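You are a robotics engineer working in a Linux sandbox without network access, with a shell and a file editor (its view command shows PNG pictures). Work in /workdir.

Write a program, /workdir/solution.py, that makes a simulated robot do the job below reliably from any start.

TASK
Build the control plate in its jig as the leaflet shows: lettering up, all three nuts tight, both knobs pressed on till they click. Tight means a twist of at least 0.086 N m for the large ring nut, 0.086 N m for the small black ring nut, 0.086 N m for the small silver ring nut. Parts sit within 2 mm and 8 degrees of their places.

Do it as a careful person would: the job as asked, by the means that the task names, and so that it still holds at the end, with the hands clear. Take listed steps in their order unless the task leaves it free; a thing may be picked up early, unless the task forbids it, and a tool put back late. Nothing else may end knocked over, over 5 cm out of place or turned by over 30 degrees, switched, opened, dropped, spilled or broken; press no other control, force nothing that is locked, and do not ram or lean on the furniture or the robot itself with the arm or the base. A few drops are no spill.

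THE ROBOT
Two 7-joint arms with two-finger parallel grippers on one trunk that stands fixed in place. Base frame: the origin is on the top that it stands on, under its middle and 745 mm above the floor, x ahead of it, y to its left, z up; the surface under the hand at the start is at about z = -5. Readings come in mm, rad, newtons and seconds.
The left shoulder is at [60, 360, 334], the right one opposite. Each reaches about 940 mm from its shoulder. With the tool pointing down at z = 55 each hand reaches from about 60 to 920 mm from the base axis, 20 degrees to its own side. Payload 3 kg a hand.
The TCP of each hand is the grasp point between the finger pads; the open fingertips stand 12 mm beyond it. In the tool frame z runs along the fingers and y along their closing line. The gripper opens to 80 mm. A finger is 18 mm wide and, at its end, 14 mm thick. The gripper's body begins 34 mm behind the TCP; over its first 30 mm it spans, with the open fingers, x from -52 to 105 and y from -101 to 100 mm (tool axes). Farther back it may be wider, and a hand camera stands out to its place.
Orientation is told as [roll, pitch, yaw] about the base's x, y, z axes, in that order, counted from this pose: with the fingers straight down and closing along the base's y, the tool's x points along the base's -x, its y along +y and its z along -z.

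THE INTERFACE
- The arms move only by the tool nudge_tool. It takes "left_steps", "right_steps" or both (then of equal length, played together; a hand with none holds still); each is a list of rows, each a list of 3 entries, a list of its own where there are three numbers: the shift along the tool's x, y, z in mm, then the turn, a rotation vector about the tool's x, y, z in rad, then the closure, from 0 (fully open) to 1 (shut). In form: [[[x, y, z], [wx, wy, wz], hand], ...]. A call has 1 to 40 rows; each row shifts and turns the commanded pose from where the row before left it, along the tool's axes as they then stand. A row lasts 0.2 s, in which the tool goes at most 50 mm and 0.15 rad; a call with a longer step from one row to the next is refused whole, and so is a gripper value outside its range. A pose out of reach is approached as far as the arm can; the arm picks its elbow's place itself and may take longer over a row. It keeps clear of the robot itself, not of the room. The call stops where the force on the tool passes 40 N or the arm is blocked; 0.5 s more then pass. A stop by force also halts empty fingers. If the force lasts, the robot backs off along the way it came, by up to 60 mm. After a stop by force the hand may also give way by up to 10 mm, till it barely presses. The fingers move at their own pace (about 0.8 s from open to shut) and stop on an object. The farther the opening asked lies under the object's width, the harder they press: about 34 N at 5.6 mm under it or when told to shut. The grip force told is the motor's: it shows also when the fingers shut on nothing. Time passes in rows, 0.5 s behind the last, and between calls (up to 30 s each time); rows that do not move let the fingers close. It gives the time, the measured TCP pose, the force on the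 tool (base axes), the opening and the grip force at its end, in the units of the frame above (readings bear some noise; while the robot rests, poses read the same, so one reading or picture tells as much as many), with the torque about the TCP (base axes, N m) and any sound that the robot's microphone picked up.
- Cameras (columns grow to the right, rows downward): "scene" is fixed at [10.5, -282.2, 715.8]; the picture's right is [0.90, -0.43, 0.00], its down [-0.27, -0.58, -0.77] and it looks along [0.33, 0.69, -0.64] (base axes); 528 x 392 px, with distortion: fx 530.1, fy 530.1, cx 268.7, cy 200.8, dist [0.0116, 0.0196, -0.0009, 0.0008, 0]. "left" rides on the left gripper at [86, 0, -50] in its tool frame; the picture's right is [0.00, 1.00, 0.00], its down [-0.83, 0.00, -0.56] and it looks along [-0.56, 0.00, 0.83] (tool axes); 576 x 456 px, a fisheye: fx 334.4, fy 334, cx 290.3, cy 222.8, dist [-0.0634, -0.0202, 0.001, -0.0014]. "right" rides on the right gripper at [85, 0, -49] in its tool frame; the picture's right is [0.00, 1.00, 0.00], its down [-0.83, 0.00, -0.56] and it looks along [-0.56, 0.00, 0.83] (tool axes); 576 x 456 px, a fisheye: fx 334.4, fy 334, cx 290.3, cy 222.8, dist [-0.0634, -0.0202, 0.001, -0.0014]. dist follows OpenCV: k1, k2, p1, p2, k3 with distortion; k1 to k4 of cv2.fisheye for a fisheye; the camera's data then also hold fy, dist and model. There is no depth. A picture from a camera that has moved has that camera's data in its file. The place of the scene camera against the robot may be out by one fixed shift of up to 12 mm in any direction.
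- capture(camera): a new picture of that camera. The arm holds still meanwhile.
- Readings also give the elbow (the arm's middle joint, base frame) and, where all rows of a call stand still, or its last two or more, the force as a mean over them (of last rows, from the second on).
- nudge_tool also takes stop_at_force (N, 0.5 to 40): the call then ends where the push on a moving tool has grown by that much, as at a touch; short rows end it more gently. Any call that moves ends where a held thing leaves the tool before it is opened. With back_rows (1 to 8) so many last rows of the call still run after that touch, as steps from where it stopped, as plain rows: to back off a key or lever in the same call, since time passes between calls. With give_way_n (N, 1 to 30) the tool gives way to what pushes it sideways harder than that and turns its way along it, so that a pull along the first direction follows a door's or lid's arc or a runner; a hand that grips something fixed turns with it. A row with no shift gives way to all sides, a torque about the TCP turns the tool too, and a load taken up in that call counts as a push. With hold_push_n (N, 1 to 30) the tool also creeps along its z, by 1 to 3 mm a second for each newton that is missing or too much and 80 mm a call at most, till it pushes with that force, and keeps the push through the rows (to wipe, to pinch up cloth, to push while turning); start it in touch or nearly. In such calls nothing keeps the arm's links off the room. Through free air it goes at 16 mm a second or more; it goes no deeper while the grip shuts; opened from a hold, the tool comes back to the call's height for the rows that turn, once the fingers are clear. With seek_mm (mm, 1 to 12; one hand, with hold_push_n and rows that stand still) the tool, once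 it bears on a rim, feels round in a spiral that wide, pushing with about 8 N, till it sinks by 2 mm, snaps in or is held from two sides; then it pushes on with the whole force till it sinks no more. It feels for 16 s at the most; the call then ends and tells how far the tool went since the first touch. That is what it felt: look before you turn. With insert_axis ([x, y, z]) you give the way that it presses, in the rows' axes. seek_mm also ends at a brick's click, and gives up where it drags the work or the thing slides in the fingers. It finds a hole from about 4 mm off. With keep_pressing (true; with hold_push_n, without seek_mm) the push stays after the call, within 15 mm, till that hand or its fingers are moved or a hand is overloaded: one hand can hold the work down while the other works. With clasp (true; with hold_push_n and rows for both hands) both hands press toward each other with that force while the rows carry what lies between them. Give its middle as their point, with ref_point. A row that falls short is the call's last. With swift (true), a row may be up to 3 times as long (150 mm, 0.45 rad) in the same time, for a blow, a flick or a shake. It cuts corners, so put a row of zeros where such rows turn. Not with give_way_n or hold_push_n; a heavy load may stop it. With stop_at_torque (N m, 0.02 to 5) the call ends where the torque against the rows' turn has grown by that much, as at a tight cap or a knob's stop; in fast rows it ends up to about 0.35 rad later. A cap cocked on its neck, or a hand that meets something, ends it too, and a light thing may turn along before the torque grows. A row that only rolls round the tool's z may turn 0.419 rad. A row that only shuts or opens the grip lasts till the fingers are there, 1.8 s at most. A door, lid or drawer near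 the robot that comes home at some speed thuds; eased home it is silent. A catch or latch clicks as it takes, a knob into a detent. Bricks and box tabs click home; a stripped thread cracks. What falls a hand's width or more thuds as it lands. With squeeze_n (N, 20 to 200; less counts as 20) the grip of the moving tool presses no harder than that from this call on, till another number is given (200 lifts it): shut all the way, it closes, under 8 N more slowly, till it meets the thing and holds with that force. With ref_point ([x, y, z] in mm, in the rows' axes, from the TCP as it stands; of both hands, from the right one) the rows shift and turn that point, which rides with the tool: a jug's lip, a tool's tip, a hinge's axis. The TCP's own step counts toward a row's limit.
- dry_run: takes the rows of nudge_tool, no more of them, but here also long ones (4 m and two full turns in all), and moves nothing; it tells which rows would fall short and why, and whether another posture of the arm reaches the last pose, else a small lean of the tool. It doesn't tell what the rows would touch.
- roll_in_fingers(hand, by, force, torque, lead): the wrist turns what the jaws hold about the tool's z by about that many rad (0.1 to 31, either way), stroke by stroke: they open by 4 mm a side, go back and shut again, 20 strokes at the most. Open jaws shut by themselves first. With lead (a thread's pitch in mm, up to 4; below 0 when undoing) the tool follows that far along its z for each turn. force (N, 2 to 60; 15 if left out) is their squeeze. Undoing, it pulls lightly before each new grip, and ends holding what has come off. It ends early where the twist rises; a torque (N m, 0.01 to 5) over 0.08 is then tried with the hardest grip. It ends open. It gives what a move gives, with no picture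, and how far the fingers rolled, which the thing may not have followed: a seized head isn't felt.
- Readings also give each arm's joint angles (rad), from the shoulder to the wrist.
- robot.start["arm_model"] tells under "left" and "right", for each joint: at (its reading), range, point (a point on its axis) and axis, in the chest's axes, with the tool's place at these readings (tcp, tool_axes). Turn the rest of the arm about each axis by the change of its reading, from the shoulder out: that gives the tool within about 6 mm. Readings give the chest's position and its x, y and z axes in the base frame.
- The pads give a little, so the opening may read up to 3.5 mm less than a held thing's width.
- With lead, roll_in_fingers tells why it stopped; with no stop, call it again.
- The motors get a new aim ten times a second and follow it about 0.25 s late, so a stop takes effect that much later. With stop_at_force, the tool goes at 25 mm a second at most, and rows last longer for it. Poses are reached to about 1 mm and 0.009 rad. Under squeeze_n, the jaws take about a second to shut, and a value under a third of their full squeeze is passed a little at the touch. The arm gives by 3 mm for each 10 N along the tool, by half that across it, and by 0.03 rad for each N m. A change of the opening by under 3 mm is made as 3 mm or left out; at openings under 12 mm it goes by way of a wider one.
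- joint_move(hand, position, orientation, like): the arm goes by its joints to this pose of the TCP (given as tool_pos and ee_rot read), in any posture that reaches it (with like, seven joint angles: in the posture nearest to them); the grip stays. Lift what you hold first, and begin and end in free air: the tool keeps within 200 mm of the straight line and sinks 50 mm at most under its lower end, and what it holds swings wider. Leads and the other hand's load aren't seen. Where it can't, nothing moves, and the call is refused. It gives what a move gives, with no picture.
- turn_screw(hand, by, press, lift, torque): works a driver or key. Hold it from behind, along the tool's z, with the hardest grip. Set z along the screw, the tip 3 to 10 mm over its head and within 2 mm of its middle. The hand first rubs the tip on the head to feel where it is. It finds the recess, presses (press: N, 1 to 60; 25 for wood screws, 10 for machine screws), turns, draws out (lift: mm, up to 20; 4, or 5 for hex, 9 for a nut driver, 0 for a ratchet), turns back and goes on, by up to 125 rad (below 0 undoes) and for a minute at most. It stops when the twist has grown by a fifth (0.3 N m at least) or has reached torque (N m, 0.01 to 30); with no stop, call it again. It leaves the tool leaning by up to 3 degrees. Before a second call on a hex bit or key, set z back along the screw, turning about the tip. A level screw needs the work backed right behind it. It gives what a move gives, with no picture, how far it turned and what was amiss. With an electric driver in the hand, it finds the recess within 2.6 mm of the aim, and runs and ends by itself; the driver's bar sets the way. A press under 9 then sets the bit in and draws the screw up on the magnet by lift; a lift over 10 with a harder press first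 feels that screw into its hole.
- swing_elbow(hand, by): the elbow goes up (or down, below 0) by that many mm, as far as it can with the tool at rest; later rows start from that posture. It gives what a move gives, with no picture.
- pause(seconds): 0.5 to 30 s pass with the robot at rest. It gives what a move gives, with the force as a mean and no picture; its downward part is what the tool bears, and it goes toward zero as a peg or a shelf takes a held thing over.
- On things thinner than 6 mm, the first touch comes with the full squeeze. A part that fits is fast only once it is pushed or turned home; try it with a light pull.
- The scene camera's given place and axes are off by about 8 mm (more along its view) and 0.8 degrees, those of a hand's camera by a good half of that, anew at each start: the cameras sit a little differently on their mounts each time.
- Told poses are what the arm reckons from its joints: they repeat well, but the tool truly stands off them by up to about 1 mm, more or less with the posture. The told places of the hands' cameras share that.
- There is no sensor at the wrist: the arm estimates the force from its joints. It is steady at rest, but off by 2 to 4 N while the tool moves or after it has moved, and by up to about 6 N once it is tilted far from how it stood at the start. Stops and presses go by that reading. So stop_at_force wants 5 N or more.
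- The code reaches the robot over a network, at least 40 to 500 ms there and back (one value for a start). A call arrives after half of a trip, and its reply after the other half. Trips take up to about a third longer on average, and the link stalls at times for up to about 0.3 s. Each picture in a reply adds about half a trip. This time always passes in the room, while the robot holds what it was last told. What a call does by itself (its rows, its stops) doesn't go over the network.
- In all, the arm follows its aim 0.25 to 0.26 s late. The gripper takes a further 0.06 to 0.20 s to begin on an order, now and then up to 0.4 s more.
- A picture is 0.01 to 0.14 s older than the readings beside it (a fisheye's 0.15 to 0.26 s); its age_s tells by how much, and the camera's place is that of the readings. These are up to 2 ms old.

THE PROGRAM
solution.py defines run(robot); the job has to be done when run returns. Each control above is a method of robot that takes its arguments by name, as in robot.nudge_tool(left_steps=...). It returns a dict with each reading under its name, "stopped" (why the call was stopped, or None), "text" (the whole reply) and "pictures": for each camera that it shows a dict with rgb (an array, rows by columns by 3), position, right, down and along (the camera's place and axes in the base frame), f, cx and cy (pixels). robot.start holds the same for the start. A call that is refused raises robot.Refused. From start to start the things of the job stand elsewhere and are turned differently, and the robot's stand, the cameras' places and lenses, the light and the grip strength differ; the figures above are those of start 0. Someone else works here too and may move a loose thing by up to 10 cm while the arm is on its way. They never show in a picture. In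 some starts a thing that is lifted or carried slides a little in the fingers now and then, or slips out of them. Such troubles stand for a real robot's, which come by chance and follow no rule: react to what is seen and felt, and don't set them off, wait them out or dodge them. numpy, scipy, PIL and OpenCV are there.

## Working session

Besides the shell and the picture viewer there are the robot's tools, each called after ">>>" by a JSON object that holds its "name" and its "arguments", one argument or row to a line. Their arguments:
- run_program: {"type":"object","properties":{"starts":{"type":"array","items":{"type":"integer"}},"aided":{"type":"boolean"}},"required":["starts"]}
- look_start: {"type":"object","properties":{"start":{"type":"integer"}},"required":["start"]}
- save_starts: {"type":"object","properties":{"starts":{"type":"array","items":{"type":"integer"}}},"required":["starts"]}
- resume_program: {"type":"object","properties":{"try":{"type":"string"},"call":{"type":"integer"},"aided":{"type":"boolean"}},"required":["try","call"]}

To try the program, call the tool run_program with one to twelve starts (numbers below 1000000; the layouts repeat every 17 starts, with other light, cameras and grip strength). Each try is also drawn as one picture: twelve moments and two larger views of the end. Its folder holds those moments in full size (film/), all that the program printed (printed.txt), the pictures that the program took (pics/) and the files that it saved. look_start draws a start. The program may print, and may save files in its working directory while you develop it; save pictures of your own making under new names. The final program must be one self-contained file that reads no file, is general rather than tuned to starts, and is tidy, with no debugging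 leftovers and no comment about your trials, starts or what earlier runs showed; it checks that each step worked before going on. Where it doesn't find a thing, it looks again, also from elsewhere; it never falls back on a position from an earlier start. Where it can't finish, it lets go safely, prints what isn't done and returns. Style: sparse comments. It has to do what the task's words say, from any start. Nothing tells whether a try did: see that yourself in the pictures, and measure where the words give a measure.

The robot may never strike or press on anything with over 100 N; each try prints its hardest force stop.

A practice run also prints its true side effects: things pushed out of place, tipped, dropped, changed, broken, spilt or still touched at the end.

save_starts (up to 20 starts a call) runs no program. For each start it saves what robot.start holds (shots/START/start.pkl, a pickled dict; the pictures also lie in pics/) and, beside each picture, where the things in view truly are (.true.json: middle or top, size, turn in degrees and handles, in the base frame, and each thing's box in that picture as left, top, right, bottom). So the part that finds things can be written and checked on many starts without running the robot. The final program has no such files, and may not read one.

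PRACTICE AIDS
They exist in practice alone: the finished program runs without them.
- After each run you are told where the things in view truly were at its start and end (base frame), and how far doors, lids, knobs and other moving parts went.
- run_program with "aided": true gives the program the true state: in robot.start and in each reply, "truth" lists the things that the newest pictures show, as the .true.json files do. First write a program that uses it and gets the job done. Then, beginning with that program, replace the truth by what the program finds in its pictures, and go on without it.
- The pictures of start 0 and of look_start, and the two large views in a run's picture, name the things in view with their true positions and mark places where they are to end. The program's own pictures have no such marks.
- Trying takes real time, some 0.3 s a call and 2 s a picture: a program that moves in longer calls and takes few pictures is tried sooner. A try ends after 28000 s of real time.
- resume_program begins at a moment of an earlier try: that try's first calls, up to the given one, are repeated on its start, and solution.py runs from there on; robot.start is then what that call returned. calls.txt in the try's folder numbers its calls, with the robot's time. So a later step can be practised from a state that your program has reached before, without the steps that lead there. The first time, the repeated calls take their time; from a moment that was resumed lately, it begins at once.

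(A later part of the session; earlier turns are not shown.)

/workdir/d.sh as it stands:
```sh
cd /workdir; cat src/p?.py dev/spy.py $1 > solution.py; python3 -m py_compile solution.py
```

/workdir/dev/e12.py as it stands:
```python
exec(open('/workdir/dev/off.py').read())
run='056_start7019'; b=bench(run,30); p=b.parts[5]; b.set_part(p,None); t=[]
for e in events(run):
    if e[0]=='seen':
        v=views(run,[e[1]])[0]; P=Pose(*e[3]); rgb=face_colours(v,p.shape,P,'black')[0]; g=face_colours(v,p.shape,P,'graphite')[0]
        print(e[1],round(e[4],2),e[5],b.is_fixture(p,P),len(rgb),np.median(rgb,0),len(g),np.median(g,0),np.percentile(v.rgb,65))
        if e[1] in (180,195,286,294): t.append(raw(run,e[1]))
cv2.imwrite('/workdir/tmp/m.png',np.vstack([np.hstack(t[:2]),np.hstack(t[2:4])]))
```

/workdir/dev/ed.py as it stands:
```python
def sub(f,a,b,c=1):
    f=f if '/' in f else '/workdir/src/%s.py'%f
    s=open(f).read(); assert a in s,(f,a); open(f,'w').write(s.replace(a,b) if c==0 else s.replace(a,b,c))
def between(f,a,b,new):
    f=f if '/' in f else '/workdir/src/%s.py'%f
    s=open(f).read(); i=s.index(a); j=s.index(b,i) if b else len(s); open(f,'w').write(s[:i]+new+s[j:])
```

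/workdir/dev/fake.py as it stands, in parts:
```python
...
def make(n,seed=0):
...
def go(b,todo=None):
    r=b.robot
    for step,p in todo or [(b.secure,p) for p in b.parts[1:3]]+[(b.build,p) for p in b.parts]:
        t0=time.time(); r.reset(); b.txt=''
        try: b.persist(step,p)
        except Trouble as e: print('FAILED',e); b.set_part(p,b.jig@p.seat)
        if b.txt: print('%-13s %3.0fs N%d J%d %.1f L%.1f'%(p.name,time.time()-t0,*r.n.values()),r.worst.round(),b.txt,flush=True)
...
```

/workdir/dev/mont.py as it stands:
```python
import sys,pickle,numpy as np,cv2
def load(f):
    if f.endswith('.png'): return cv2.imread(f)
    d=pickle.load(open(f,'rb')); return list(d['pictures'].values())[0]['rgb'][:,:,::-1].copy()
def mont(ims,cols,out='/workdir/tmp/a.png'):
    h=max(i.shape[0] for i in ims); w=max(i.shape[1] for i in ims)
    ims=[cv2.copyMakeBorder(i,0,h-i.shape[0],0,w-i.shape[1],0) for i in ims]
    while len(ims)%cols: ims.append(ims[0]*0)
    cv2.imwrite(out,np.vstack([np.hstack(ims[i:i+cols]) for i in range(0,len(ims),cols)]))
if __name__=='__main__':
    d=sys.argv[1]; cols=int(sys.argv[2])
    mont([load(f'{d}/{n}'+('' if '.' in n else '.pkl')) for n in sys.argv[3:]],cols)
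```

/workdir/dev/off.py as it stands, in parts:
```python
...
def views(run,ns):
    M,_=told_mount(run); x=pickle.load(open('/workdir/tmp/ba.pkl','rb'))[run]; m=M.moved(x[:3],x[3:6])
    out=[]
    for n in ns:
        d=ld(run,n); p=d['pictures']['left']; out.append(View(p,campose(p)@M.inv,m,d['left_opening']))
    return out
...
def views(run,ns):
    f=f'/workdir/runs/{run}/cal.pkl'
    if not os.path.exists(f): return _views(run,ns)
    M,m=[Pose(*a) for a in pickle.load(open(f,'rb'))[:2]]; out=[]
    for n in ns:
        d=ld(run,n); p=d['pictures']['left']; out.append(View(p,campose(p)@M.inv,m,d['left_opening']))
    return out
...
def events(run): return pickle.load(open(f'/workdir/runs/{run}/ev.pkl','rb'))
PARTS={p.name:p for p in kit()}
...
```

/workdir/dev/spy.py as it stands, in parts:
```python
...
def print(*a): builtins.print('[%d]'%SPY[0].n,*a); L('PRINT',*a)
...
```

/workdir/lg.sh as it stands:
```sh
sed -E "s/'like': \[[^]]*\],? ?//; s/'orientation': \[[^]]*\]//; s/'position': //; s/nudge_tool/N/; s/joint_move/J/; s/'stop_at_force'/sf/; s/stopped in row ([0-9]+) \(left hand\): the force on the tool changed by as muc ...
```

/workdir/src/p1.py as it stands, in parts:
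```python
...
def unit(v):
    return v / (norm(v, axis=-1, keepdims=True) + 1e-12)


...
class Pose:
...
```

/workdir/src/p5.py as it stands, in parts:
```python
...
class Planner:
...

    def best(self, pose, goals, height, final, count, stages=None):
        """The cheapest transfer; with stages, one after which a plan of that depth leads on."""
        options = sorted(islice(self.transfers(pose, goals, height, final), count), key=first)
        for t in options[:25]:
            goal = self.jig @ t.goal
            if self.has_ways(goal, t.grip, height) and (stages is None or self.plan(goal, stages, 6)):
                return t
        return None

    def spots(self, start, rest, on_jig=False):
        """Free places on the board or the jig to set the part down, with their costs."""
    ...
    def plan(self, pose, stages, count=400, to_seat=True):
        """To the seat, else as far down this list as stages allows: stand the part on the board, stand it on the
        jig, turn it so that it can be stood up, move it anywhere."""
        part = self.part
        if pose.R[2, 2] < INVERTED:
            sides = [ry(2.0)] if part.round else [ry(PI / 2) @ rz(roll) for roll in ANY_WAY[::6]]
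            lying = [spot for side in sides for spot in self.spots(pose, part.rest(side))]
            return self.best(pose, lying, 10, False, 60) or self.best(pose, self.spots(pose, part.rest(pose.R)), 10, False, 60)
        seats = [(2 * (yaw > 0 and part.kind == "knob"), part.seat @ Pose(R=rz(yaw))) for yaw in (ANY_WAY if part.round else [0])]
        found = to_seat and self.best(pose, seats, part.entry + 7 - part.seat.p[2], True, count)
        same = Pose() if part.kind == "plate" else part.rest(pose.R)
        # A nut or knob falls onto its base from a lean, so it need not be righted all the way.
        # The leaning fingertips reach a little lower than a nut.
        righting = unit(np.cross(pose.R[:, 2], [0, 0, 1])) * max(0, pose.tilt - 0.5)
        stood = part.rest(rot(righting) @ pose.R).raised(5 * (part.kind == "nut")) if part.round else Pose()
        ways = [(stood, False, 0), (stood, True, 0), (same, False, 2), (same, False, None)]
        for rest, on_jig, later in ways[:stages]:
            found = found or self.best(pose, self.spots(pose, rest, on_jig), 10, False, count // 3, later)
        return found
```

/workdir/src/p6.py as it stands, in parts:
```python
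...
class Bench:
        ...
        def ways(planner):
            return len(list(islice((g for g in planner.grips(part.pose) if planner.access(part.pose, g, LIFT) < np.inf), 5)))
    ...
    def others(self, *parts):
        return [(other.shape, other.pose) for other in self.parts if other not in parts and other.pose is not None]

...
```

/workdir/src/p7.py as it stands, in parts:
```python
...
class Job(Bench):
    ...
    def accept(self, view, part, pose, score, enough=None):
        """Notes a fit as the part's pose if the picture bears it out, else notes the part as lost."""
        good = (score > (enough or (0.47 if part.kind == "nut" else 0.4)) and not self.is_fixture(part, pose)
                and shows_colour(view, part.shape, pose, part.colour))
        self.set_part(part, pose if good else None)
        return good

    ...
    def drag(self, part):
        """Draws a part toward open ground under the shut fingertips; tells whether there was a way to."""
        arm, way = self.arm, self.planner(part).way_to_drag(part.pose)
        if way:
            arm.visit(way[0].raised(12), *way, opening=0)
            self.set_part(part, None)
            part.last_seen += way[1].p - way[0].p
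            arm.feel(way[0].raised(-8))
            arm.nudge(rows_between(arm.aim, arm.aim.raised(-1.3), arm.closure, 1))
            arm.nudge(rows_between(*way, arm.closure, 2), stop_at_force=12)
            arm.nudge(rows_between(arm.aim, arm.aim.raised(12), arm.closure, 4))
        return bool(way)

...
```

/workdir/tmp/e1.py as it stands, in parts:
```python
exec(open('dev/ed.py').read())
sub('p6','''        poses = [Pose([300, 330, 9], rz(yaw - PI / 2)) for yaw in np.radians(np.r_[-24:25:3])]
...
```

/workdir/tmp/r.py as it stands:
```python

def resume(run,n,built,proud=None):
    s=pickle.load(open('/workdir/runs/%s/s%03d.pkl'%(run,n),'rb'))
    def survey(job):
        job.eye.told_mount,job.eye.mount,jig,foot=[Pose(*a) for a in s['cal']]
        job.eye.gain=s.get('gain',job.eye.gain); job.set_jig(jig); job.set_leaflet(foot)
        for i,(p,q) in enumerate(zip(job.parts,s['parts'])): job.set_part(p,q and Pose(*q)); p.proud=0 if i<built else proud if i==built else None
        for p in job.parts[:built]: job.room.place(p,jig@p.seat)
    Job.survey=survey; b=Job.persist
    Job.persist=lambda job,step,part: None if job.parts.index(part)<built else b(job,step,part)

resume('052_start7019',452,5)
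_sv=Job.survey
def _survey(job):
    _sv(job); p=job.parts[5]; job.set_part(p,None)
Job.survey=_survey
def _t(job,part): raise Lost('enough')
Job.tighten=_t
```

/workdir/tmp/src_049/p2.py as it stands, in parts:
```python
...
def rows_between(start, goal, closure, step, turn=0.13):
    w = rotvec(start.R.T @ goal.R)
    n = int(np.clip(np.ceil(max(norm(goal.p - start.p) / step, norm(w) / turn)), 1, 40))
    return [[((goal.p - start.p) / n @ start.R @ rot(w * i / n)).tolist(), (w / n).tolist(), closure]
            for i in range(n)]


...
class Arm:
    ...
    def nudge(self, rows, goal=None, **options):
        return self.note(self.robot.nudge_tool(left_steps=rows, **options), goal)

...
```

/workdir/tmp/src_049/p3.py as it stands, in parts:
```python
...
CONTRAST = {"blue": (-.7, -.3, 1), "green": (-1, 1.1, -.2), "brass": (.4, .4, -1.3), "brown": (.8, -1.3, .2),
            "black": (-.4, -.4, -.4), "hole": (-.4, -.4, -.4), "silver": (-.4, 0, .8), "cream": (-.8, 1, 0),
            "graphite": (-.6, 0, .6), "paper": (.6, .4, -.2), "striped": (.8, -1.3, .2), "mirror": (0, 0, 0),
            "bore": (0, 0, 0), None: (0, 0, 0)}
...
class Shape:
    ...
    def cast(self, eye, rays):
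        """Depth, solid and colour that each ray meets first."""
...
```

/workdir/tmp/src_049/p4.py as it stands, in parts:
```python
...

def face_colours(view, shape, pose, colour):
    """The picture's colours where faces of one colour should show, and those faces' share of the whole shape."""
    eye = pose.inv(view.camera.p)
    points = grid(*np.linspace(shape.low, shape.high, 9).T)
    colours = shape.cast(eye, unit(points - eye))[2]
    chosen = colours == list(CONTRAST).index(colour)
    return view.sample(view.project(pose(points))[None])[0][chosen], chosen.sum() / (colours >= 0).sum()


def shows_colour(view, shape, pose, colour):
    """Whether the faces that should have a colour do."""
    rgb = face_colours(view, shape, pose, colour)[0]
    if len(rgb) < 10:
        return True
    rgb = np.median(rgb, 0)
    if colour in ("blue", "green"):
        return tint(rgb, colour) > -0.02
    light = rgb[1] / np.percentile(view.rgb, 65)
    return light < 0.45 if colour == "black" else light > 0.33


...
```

View /workdir/tmp/m.png

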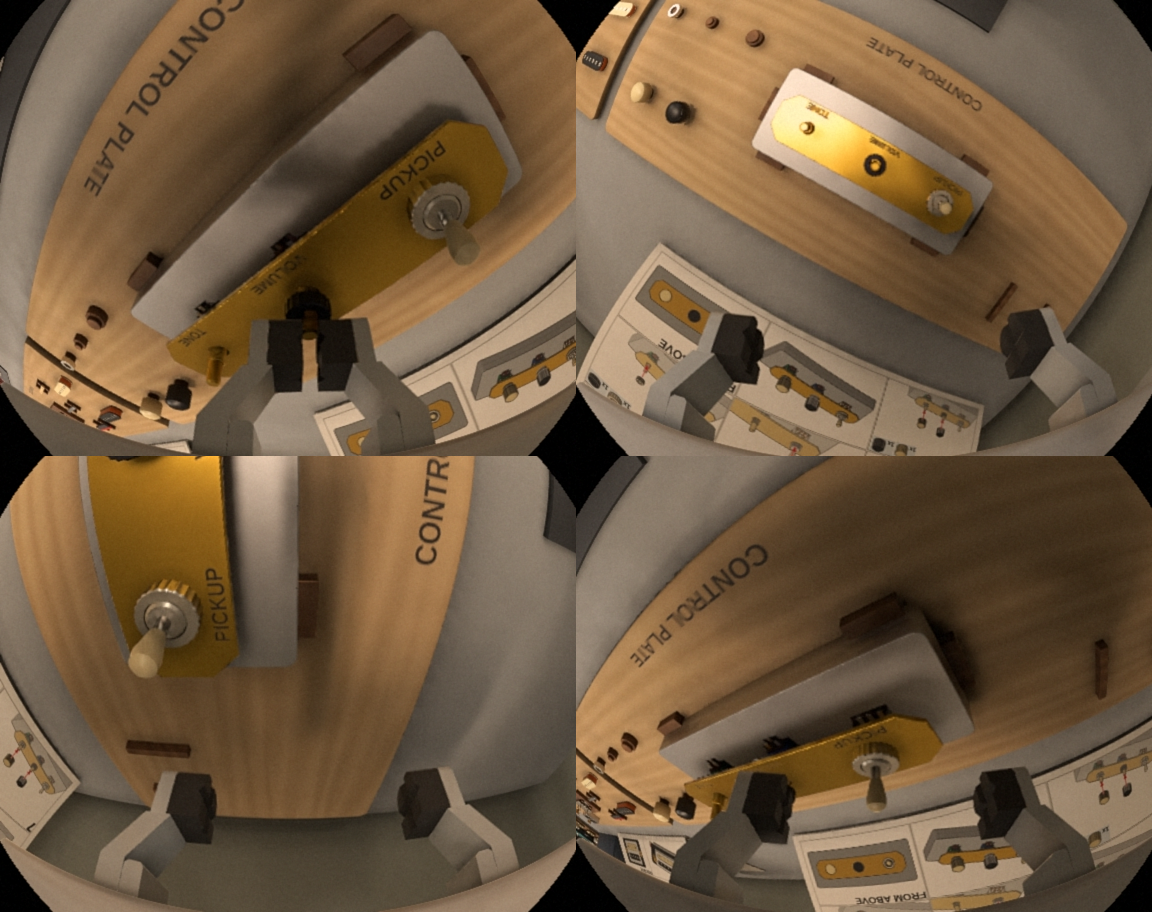

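```bash
cd /workdir && cp runs/052_start7019/cal.pkl runs/056_start7019/ && python3 dev/e12.py 2>&1 | grep -v Warn
```

```text
  return _methods._mean(a, axis=axis, dtype=dtype,
  ret = um.true_divide(
10 0.76 True False 499 [21.699 16.629 12.523] 114 [25.167 18.787 11.572] 97.0
42 0.77 True False 500 [24.677 19.342 15.016] 113 [29.062 21.837 12.947] 107.0
74 0.79 True False 487 [24.292 19.223 15.182] 125 [26.906 19.578 12.075] 101.0
97 0.79 True False 344 [19.409 14.49   9.761] 165 [31.625 21.391 11.457] 129.0
126 0.76 True False 308 [18.167 13.97   9.089] 176 [19.266 12.418  6.   ] 112.0
140 0.82 True False 146 [27.218 21.111 15.242] 249 [7.064 4.039 1.971] 120.0
180 0.76 False False 115 [67.196 45.     7.774] 279 [11.188  8.391  5.895] 99.0
195 0.75 False False 118 [67.301 45.063  7.813] 278 [10.484  7.688  5.219] 98.0
203 0.46 False False 518 [53.328 38.93  23.962] 103 [64.43  47.459 29.238] 115.0
217 0.44 False True 210 [73.503 51.031 31.843] 377 [48.811 31.836 18.734] 109.0
233 0.47 False False 247 [41.969 27.762 14.875] 355 [27.656 21.544 14.625] 88.0
254 0.34 False False 216 [24.509 19.709 15.982] 381 [25.533 21.016 16.999] 109.0
269 0.57 False False 572 [73.645 65.204 57.684] 46 [72.127 64.301 57.   ] 81.0
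286 0.7 False False 559 [45.891 40.539 35.688] 8 [61.464 53.096 44.948] 87.0
294 0.59 True False 610 [43.089 38.125 33.367] 0 [nan nan nan] 94.0
```

View /workdir/tmp/m.png

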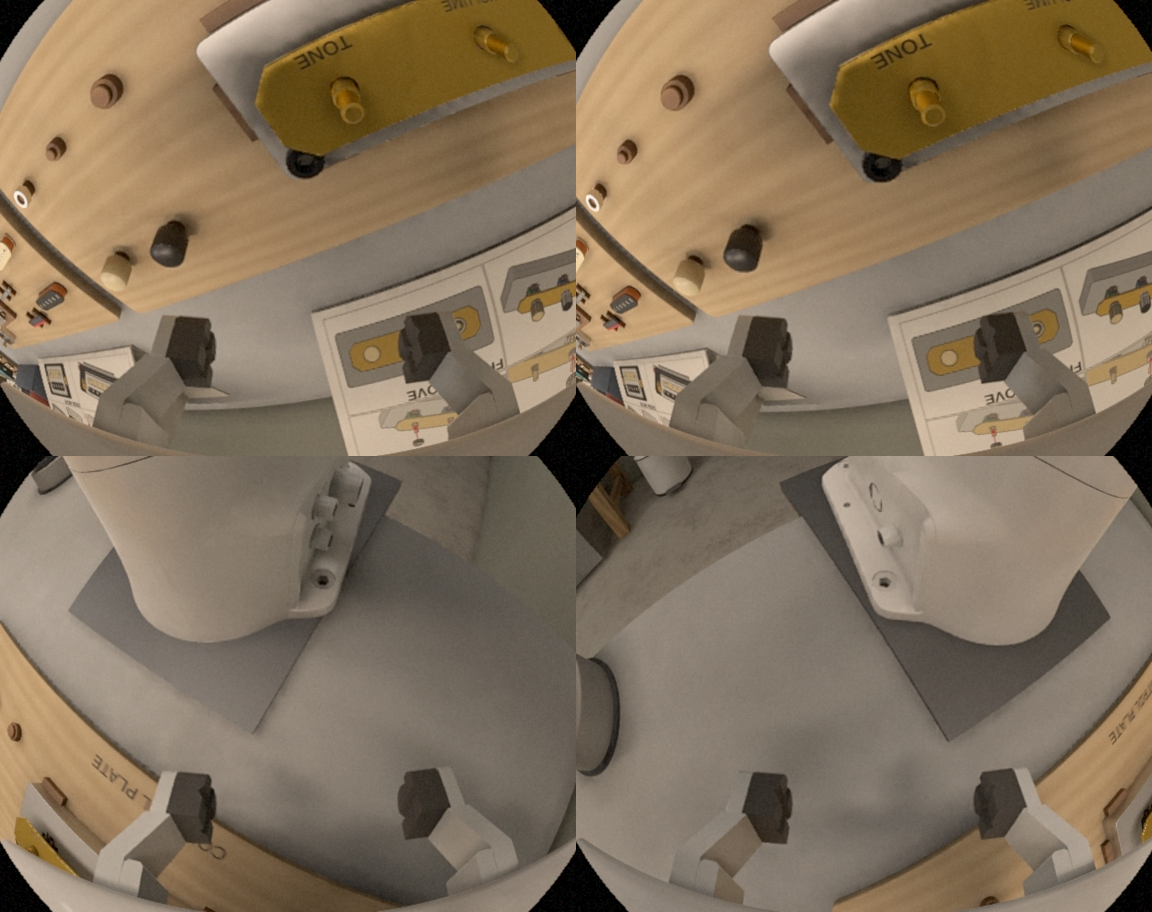

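```bash
cd /workdir && python3 - <<'E'
exec(open('dev/ed.py').read())
sub('p4','''def face_colours(view, shape, pose, colour):
''','''def face_colours(view, shape, pose, colour, others=()):
''')
sub('p4','''    colours = shape.cast(eye, unit(points - eye))[2]
    chosen = colours == list(CONTRAST).index(colour)
''','''    depth, _, colours = shape.cast(eye, unit(points - eye))
    chosen = colours == list(CONTRAST).index(colour)
    for other, place in others:
        back = place.inv @ pose
        chosen &= other.cast(back(eye), unit(points - eye) @ back.R.T)[0] > depth
''')
sub('p4','''def shows_colour(view, shape, pose, colour):
    """Whether the faces that should have a colour do."""
    rgb = face_colours(view, shape, pose, colour)[0]
''','''def shows_colour(view, shape, pose, colour, others):
    """Whether the faces that should have a colour do, as far as the others do not hide them."""
    rgb = face_colours(view, shape, pose, colour, others)[0]
''')
sub('p7','shows_colour(view, part.shape, pose, part.colour))','shows_colour(view, part.shape, pose, part.colour, self.others(part)))')
sub('p5','''    def best(self, pose, goals, height, final, count, stages=None):
        """The cheapest transfer; with stages, one after which a plan of that depth leads on."""
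''','''    def best(self, pose, goals, height, final, count, stages=None, settling=Pose()):
        """The cheapest transfer; with stages, one after which a plan of that depth leads on once the part has settled."""
''')
sub('p5','self.plan(goal, stages, 6)','self.plan(goal @ settling, stages, 6)')
sub('p5','''        ways = [(stood, False, 0), (stood, True, 0), (same, False, 2), (same, False, None)]
        for rest, on_jig, later in ways[:stages]:
            found = found or self.best(pose, self.spots(pose, rest, on_jig), 10, False, count // 3, later)
''','''        ways = [(stood, False, 0, stood.inv), (stood, True, 0, stood.inv), (same, False, 2), (same, False)]
        for rest, on_jig, *later in ways[:stages]:
            found = found or self.best(pose, self.spots(pose, rest, on_jig), 10, False, count // 3, *later)
''')
sub('p7','arm.nudge(rows_between(*way, arm.closure, 2), stop_at_force=12)','arm.nudge(rows_between(*way, arm.closure, 2), stop_at_force=18)')
E
cat > dev/e12.py <<'E'
exec(open('/workdir/dev/off.py').read())
res={'black nut':[],'black knob':[]}
for d in sorted(glob.glob('/workdir/runs/0[345]*')):
    run=os.path.basename(d)
    if not (os.path.exists(d+'/cal.pkl') and os.path.exists(d+'/ev.pkl')): continue
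    for e in events(run):
        if e[0]=='seen' and e[5] and e[2] in res and os.path.exists(d+'/c%03d.pkl'%e[1]):
            v=views(run,[e[1]])[0]; rgb=face_colours(v,PARTS[e[2]].shape,Pose(*e[3]),'black')[0]
            if len(rgb)>9: res[e[2]].append((round(float(np.median(rgb,0)[1]/np.percentile(v.rgb,65)),2),run[:3]+run[9:],e[1]))
for k,v in res.items(): print(k,len(v),sorted(v,reverse=True)[:10])
E
python3 dev/e12.py
```

```text
black nut 429 [(0.49, '03014', 712), (0.41, '0567019', 294), (0.36, '0495111', 575), (0.19, '0567019', 74), (0.18, '0567019', 140), (0.18, '0567019', 42), (0.18, '049900001', 478), (0.18, '0495110', 466), (0.18, '03428', 522), (0.17, '0567019', 10)]
black knob 189 [(0.24, '049900001', 946), (0.24, '045216', 982), (0.23, '049900001', 942), (0.23, '049100', 1063), (0.23, '046270', 1015), (0.23, '046264', 1027), (0.23, '045216', 978), (0.23, '045214', 976), (0.23, '045212', 1035), (0.23, '03241', 1029)]
```

```bash
cd /workdir && python3 - <<'E'
exec(open('dev/ed.py').read())
sub('p4','light < 0.45 if colour','light < 0.35 if colour')
E
sh d.sh tmp/r.py; tail -n 6 tmp/o1.txt | cut -c1-250; tail -n 4 tmp/m1.txt | cut -c1-250; wc -l tmp/o?.txt tmp/m?.txt; tail -c 700 dev/mc2.py
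```

```text
046_start260 0.97 [-3. -5.  2.] 8.0
046_start261 0.91 [-6.  1. -3.] 7.8
046_start262 0.93 [ 2.  0. 11.] 8.0
046_start263 0.96 [-1.  0.  7.] 7.7
046_start264 0.97 [-3. -1. 11.] 7.9
046_start270 0.9 [-5. -4.  2.] 7.9
== 8 [240. 309.  13.] -83.0 foot [ -6. 163. -14.] [([-214.0, -6.0, 22.0], 0), ([-181.0, -92.0, 22.0], 0)]
toggle switch  31s N27 J15 9.2 L6.3 [ -0. -22.  40.]  | c20/17/0 w11 (160 547 54 y127 l-20)>(265 92 54 y127 l-20) STAGE | c4/0/2 w16 (267 90 41 y-173 l-10)>(235 361 51 y-173 l-10)
== 401 [277. 207.  14.] -92.0 foot [ 33. 192. -14.] [([-28.0, -75.0, 22.0], 0), ([-176.0, 118.0, 8.0], 0)]
FAILED the hand cannot get at the toggle switch
  24 tmp/o1.txt
   9 tmp/o2.txt
   6 tmp/m1.txt
   6 tmp/m2.txt
  45 total
and b.room.distance(np.c_[H[:,:2],0*g+J.p[2]+8],9.).min()>6 and b.room.distance(H+[0,0,20]).min()>5 and norm((place-SHOULDER)[:2])>105 and b.foot.inv(place)[1]<-18: break
        b.set_part(p,P)
    return b
if __name__=='__main__':
  for seed in (range(*map(int,sys.argv[1].split(':'))) if ':' in sys.argv[1] else map(int,sys.argv[1:])):
    b=layout(seed); J=b.jig.inv; t0=time.time()
    print('==',seed,b.jig.p.round(),np.degrees(b.jig.yaw).round(),'foot',(J@b.foot).p.round(),[(J(p.pose(p.shape.middle)).round().tolist(),round(np.degrees(p.pose.tilt))) for p in b.parts[1:3]],flush=True)
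    go(b,[(b.secure,p) for p in b.parts[1:3]]+[(b.build,p) for p in b.parts[:int(os.environ.get('K',4))]])
```

>>> {"name": "resume_program", "arguments": {
  "try": "051_start7019",
  "call": 524,
  "aided": true
}}

```text
start 7019: the program ran to its end; ended at 1189 s after 175 calls; force stops 0; side effects: none; picture: runs/057_start7019/film.png
truly, at the start (base frame, mm): toggle switch middle [267.0, 666.0, 36.0], turned -90.0 degrees; blue volume pot middle [245.0, 464.0, 32.0], turned 52.0 degrees; green tone pot middle [448.0, 477.0, 18.0], turned 10.0 degrees; brass control plate middle [367.0, 620.0, 18.0], turned -90.0 degrees; large ring nut middle [270.0, 281.0, 20.0], turned -90.0 degrees; small black ring nut middle [269.0, 229.0, 20.0], turned -90.0 degrees; black dome knob middle [354.0, 251.0, 26.0], turned -90.0 degrees; small silver ring nut middle [269.0, 177.0, 20.0], turned -90.0 degrees; cream dome knob middle [354.0, 195.0, 26.0], turned -90.0 degrees; double-coil pickup leaflet middle [565.0, -171.0, 129.0], turned -90.0 degrees; alloy jig middle [316.0, 421.0, 19.0], turned -90.0 degrees; control plate leaflet middle [589.0, 476.0, 129.0], turned -91.0 degrees; control plate work board middle [316.0, 421.0, 10.0], turned -90.0 degrees; bar magnet middle [364.0, -39.0, 19.0], turned -90.0 degrees; black bobbin middle [348.0, 61.0, 16.0], turned -90.0 degrees; steel keeper bar middle [307.0, -39.0, 19.0], turned -90.0 degrees
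truly, at the end (base frame, mm): toggle switch middle [316.0, 473.0, 46.0], turned -94.0 degrees; blue volume pot middle [312.0, 421.0, 42.0], turned -92.0 degrees; green tone pot middle [312.0, 369.0, 42.0], turned -90.0 degrees; brass control plate middle [316.0, 421.0, 46.0], turned -90.0 degrees; large ring nut middle [316.0, 473.0, 50.0], turned -111.0 degrees; small black ring nut middle [315.0, 421.0, 54.0], turned -18.0 degrees; black dome knob middle [354.0, 251.0, 26.0], turned -90.0 degrees; small silver ring nut middle [269.0, 177.0, 20.0], turned -90.0 degrees; cream dome knob middle [354.0, 195.0, 26.0], turned -90.0 degrees; alloy jig middle [315.0, 421.0, 19.0], turned -90.0 degrees; control plate leaflet middle [589.0, 476.0, 129.0], turned -91.0 degrees; control plate work board middle [315.0, 421.0, 10.0], turned -90.0 degrees; double-coil pickup leaflet middle [565.0, -171.0, 129.0], turned -90.0 degrees; black bobbin middle [348.0, 61.0, 16.0], turned -90.0 degrees; cream bobbin middle [278.0, 61.0, 16.0], turned -90.0 degrees
[168] Stopped: enough. Not fitted: black nut, silver nut, black knob, cream knob.
[175] real 204 s
```

```bash
cd /workdir && sh lg.sh 057_start7019 | grep -a -E "PLAN" | cut -c1-170; cat > dev/mc4.py <<'E'
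exec(open('/workdir/dev/mc2.py').read().split("\nif __name__")[0])
for lay in range(int(sys.argv[1]),17,2):
    b=make(lay); print('== layout',lay,flush=True)
    go(b,[(b.secure,p) for p in b.parts[1:3]]+[(b.build,p) for p in b.parts])
E
(python3 dev/mc4.py 0 > tmp/a.txt 2>&1 & python3 dev/mc4.py 1 > tmp/b.txt 2>&1; wait); cat tmp/a.txt tmp/b.txt | awk '/^==/{printf "\n%s:",$3;next} /FAIL|Trying|Error|Trace/{printf " <%s>",$0;next} {n=gsub(/STAGE/,""); printf " %s%s",substr($1,1,2),n?"(" n ")":""}'
```

```text
   ## PLAN black nut cost 9.8 w 14.3 dare 0 [-8. -0.  5.] (293 277 25 y174 l25) (317 181 24 y174 l25) False [240.  -3.   7.] tilt 90
   ## PLAN black nut cost 4.6 w 14.3 dare 0 [-6. -0. 10.] (308 182 23 y-4 l0) (291 500 48 y146 l61) False [-79. -24.  27.] tilt 29
   ## PLAN black nut cost 4.7 w 14.3 dare 0 [ 0.  0. 13.] (290 500 42 y164 l-0) (315 421 59 y165 l-0) True [ 0.  0. 37.] tilt 0
Still running in the background as job /tmp/bash_jobs.1000/737ed76b3e15 (pid 17600).
```

```bash
cd /workdir; ls; cat /tmp/bash_jobs.1000/737ed76b3e15/stdout | tail -50; cat /tmp/bash_jobs.1000/737ed76b3e15/rc; wc -l src/*.py
```

```text
__pycache__
b.sh
chk.sh
d.sh
dev
lg.sh
lq.sh
lr.sh
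pics
r.sh
runs
shots
solution.py
src
start0
tmp
   ## PLAN black nut cost 9.8 w 14.3 dare 0 [-8. -0.  5.] (293 277 25 y174 l25) (317 181 24 y174 l25) False [240.  -3.   7.] tilt 90
   ## PLAN black nut cost 4.6 w 14.3 dare 0 [-6. -0. 10.] (308 182 23 y-4 l0) (291 500 48 y146 l61) False [-79. -24.  27.] tilt 29
   ## PLAN black nut cost 4.7 w 14.3 dare 0 [ 0.  0. 13.] (290 500 42 y164 l-0) (315 421 59 y165 l-0) True [ 0.  0. 37.] tilt 0
  341 src/p1.py
  219 src/p2.py
  177 src/p3.py
  216 src/p4.py
  230 src/p5.py
  205 src/p6.py
  494 src/p7.py
 1882 totalcat: /tmp/bash_jobs.1000/737ed76b3e15/rc: No such file or directory
```

```bash
cd /workdir; ps aux | grep mc4 | head; wc tmp/a.txt tmp/b.txt; grep -v PLAN tmp/a.txt | tail -40; grep -v PLAN tmp/b.txt | tail -40; nproc
```

```text
agent    17650  0.0  0.0   4320  2688 ?        S    20:15   0:00 grep mc4
   91  1856  9714 tmp/a.txt
   75  1606  8351 tmp/b.txt
  166  3462 18065 total
== layout 10
toggle switch   2s N17 J5 2.8 L0.0 [40. 17. 32.]  | c5/3/1 w13 (258 476 36 y90 l-10)>(308 283 46 y90 l-10)
blue pot        8s N17 J4 1.7 L0.0 [ 2. 19. 54.]  | c5/2/1 w8 (213 234 46 y169 l0)>(308 232 56 y135 l0)
green pot       7s N14 J4 3.3 L2.3 [65. 45. 49.]  | c3/1/1 w18 (306 393 36 y117 l-10)>(309 180 46 y-180 l-10)
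plate           4s N22 J5 4.4 L0.0 [30. 68. 54.]  | c2/1/1 w36 (358 431 22 y90 l0)>(308 232 50 y90 l0)
large nut       9s N76 J4 1.7 L0.0 [28. 43.  7.]  | c4/1/1 w18 (263 92 28 y75 l0)>(308 284 58 y75 l0)3333333333333333333333333333333
black nut       9s N76 J7 2.5 L0.2 [68. 44. 37.]  | c4/0/1 w14 (263 40 28 y120 l0)>(308 232 58 y120 l0)3333333333333333333333333333333
silver nut      9s N74 J19 3.6 L0.4 [ 6. 69. 23.]  | c3/0/1 w14 (263 -12 28 y-75 l0)>(308 180 58 y-75 l0)3333333333333333333333333333333
black knob      6s N27 J6 3.2 L0.3 [47. 88. 29.]  | c1/0/1 w20 (348 62 30 y120 l0)>(308 232 67 y120 l0)
cream knob      5s N25 J6 2.2 L0.4 [47. 88. 32.]  | c1/0/1 w20 (348 6 30 y-15 l0)>(308 180 67 y-15 l0)
== layout 12
toggle switch   3s N17 J12 3.0 L0.2 [24. 43. 28.]  | c2/0/1 w13 (253 653 35 y89 l-10)>(300 459 45 y89 l-10)
blue pot        8s N22 J2 1.2 L0.0 [14. 45. 54.]  | c3/1/1 w18 (394 338 35 y-2 l0)>(299 408 45 y179 l0)
green pot       8s N18 J11 4.3 L0.4 [13. 38. 32.]  | c3/1/1 w18 (307 290 35 y-87 l0)>(298 356 45 y179 l0)
plate           7s N17 J8 5.0 L1.4 [10. 32. 54.]  | c1/0/1 w36 (353 606 21 y89 l0)>(299 408 49 y89 l0)
large nut       7s N76 J7 2.4 L0.0 [22. 25. 54.]  | c5/2/1 w18 (252 269 27 y179 l0)>(300 460 57 y179 l0)3333333333333333333333333333333
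black nut       7s N75 J8 3.0 L0.1 [37. 30. 54.]  | c5/1/1 w14 (251 217 27 y-166 l0)>(299 408 57 y-166 l0)3333333333333333333333333333333
silver nut      9s N76 J7 2.4 L0.2 [49. 31. 54.]  | c5/1/1 w14 (250 165 27 y-166 l0)>(298 356 57 y-166 l0)3333333333333333333333333333333
black knob      6s N26 J2 2.0 L0.0 [43. 39. 54.]  | c2/1/1 w20 (336 237 29 y74 l0)>(299 408 66 y74 l0)
cream knob      6s N25 J3 1.3 L0.1 [50. 37. 54.]  | c2/1/1 w20 (335 181 29 y59 l0)>(298 356 66 y59 l0)
== layout 14
toggle switch   3s N15 J5 3.8 L1.1 [21. 14.  5.]  | c8/2/2 w11 (221 554 51 y120 l-10)>(271 361 61 y120 l-10)
blue pot        9s N22 J11 3.1 L0.9 [36. 22. 10.]  | c3/0/1 w18 (399 497 25 y33 l0)>(271 308 49 y-180 l0)
green pot       8s N19 J12 4.0 L0.9 [24. 35. 47.]  | c3/0/1 w18 (361 145 39 y7 l0)>(271 256 49 y-180 l0)
plate           9s N22 J14 6.4 L0.7 [26.  6.  4.]  | c5/0/4 w36 (322 507 25 y90 l0)>(271 308 53 y90 l0)
large nut       8s N85 J16 6.3 L0.0 [ 1. -3. 54.]  | c7/1/2 w18 (226 168 31 y-150 l0)>(271 360 61 y-150 l0)3333333333333333333333333333333
black nut       9s N77 J5 1.1 L0.0 [-1. 24. 54.]  | c6/1/1 w14 (226 116 31 y-165 l0)>(271 308 61 y-165 l0)3333333333333333333333333333333
silver nut      9s N76 J5 1.3 L0.3 [ 7. 31. 54.]  | c5/1/1 w14 (226 64 31 y180 l0)>(271 256 61 y180 l0)3333333333333333333333333333333
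black knob      6s N26 J5 1.5 L0.2 [10. 28. 54.]  | c2/1/2 w20 (311 138 33 y-165 l0)>(271 308 70 y-165 l0)
cream knob      7s N25 J10 6.0 L0.4 [16. 28. 54.]  | c1/0/1 w20 (311 82 33 y-75 l0)>(271 256 70 y-75 l0)
== layout 16
toggle switch   3s N16 J5 2.6 L0.0 [64. 47. 38.]  | c3/1/1 w13 (312 455 35 y84 l-10)>(341 258 45 y84 l-10)
blue pot       19s N26 J26 7.2 L2.0 [22. 10. 53.]  | c4/2/0 w18 (276 335 35 y-77 l10)>(337 207 45 y-6 l10)
green pot       8s N14 J10 6.2 L3.1 [14.  3. 54.]  | c8/4/0 w8 (201 289 32 y177 l-10)>(332 154 56 y144 l-10)
plate           5s N22 J10 7.0 L0.1 [56. 88. 54.]  | c1/0/1 w36 (407 400 21 y-96 l0)>(336 207 49 y-96 l0)
large nut      10s N82 J15 2.8 L0.1 [12. 85. 25.]  | c4/0/1 w18 (277 72 27 y-66 l0)>(341 259 57 y-66 l0)3333333333333333333333333333333
black nut       9s N79 J20 5.1 L0.3 [17. 94. 20.]  | c3/0/1 w14 (271 21 27 y-66 l0)>(336 207 57 y-66 l0)3333333333333333333333333333333
silver nut      9s N77 J6 1.6 L0.3 [63. 99. 14.]  | c3/0/1 w14 (266 -31 27 y-66 l0)>(331 155 57 y-66 l0)3333333333333333333333333333333
black knob      6s N26 J6 0.9 L0.4 [55. 99. 29.]  | c1/0/1 w20 (358 34 29 y-96 l0)>(336 207 66 y-96 l0)
cream knob      5s N25 J4 1.0 L0.3 [55. 99. 29.]  | c1/0/1 w20 (352 -22 29 y-96 l0)>(331 155 66 y-96 l0)
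plate           7s N22 J7 4.5 L1.3 [-1.  0. 15.]  | c13/3/7 w36 (291 642 26 y93 l0)>(251 441 54 y93 l0)
large nut      10s N88 J6 1.7 L0.5 [ 9.  0. 54.]  | c10/2/3 w18 (216 245 32 y123 l0)>(251 439 62 y-117 l0)3333333333333333333333333333333
black nut      10s N80 J9 2.4 L0.2 [ 1.  4. 54.]  | c11/1/3 w14 (219 193 32 y-177 l0)>(254 387 62 y-147 l0)3333333333333333333333333333333
silver nut     10s N80 J7 2.2 L0.2 [ 3.  7. 54.]  | c10/1/3 w14 (222 141 32 y-162 l0)>(257 335 62 y-162 l0)3333333333333333333333333333333
black knob      9s N28 J4 1.4 L0.0 [-1. 14. 18.]  | c4/1/2 w20 (304 219 34 y168 l-10)>(255 387 71 y168 l-10)
cream knob      9s N25 J3 1.6 L0.1 [ 0. 17. 54.]  | c5/1/4 w20 (306 163 34 y-162 l0)>(257 335 71 y-162 l0)
== layout 9
toggle switch   3s N17 J6 3.2 L0.1 [24. 25. 12.]  | c4/2/1 w13 (244 510 38 y89 l-10)>(291 316 48 y89 l-10)
blue pot       17s N33 J8 5.7 L0.0 [71. 18. 32.]  | c7/1/0 w8 (199 394 50 y-7 l55)>(363 286 50 y44 l55) STAGE | c2/1/1 w18 (360 284 38 y-31 l-0)>(290 265 48 y-1 l0)
green pot       9s N17 J3 1.8 L0.0 [29. 36. 40.]  | c4/0/1 w8 (373 143 48 y-140 l0)>(289 213 58 y-46 l0)
plate           5s N24 J10 4.3 L0.3 [23. 36.  3.]  | c2/1/1 w36 (344 463 24 y89 l0)>(290 265 52 y89 l0)
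large nut       8s N80 J4 2.5 L0.3 [40. 31. 11.]  | c5/1/1 w18 (243 126 30 y-166 l0)>(291 317 60 y-166 l0)3333333333333333333333333333333
black nut       9s N75 J5 1.7 L0.1 [39. 35. 35.]  | c5/1/1 w14 (242 74 30 y179 l0)>(290 265 60 y179 l0)3333333333333333333333333333333
silver nut      9s N74 J5 1.8 L0.1 [54. 40. 54.]  | c4/0/1 w14 (241 22 30 y149 l0)>(289 213 60 y149 l0)3333333333333333333333333333333
black knob      6s N26 J6 1.9 L0.2 [62. 55. 36.]  | c1/0/1 w20 (327 94 32 y179 l0)>(290 265 69 y179 l0)
cream knob      6s N25 J6 2.3 L0.4 [22. 64. 26.]  | c1/0/1 w20 (326 38 32 y-61 l0)>(289 213 69 y-61 l0)
== layout 11
toggle switch   3s N16 J10 2.8 L0.2 [30. 45. 52.]  | c2/0/1 w13 (252 661 32 y89 l-10)>(299 467 42 y89 l-10)
blue pot        4s N17 J4 1.5 L0.2 [15. 29. 54.]  | c2/0/1 w18 (398 480 32 y32 l0)>(298 416 42 y-1 l0)
green pot      12s N21 J8 2.1 L0.8 [14. 29. 20.]  | c4/0/2 w18 (414 609 18 y29 l-10)>(298 364 42 y179 l-10)
plate           8s N17 J7 6.2 L2.4 [55. 34. 54.]  | c1/0/1 w36 (352 614 18 y89 l0)>(298 416 46 y89 l0)
large nut       9s N76 J7 2.5 L0.0 [19. 24. 54.]  | c5/2/1 w18 (251 277 24 y179 l0)>(299 468 54 y179 l0)3333333333333333333333333333333
black nut       8s N77 J7 2.9 L0.2 [35. 31. 54.]  | c5/1/1 w14 (250 225 24 y-166 l0)>(298 416 54 y-166 l0)3333333333333333333333333333333
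silver nut      9s N76 J6 2.0 L0.1 [50. 35. 54.]  | c5/1/1 w14 (249 173 24 y-166 l0)>(297 364 54 y-166 l0)3333333333333333333333333333333
black knob      5s N26 J3 1.0 L0.0 [43. 56. 54.]  | c2/1/1 w20 (335 245 26 y-166 l0)>(298 416 63 y-166 l0)
cream knob      6s N25 J2 1.5 L0.0 [51. 37. 54.]  | c2/1/1 w20 (334 189 26 y59 l0)>(297 364 63 y59 l0)
== layout 13
toggle switch   3s N18 J6 2.9 L0.2 [27. 20. 17.]  | c5/2/1 w13 (241 501 42 y93 l-10)>(301 311 52 y93 l-10)
blue pot       10s N21 J6 2.2 L0.5 [51. 43. 54.]  | c4/1/1 w18 (243 208 42 y168 l0)>(304 260 52 y3 l0)
green pot      21s N35 J7 4.1 L0.0 [23. 13. 34.]  | c7/1/0 w8 (172 273 40 y-72 l55)>(312 127 54 y-72 l55) STAGE | c2/1/1 w18 (311 130 42 y-87 l-0)>(307 208 52 y3 l0)
plate           5s N22 J3 1.9 L0.1 [16. 54. 29.]  | c2/1/1 w36 (344 461 28 y93 l0)>(304 260 56 y93 l0)
large nut       9s N82 J7 2.0 L0.3 [15. 33.  8.]  | c5/1/1 w18 (266 118 34 y-162 l0)>(301 312 64 y-162 l0)3333333333333333333333333333333
black nut      10s N75 J6 1.9 L0.3 [51. 37. 26.]  | c4/0/1 w14 (269 66 34 y-177 l0)>(304 260 64 y-177 l0)3333333333333333333333333333333
silver nut     10s N74 J7 2.3 L0.2 [33. 51. 25.]  | c4/0/1 w14 (272 14 34 y93 l0)>(307 208 64 y93 l0)3333333333333333333333333333333
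black knob      6s N29 J10 2.6 L0.3 [15. 63.  2.]  | c1/0/1 w20 (353 92 36 y123 l0)>(304 260 73 y123 l0)
cream knob      6s N25 J6 2.7 L0.3 [15. 63. 34.]  | c1/0/1 w20 (356 36 36 y-57 l0)>(307 208 73 y-57 l0)
== layout 15
toggle switch  10s N14 J10 5.9 L3.9 [19.  4. 23.]  | c7/2/5 w13 (215 616 42 y90 l0)>(265 423 52 y90 l0)
blue pot       16s N30 J16 8.5 L3.2 [ 6.  3. 28.]  | c12/3/0 w6 (194 416 62 y-23 l50)>(267 609 62 y-45 l50) STAGE | c7/1/4 w8 (265 611 52 y75 l-0)>(265 371 62 y-45 l0)
green pot       8s N18 J13 5.6 L0.2 [ 6. 10. 54.]  | c6/0/2 w8 (396 431 39 y-35 l-10)>(266 320 63 y-135 l-10)
2
```

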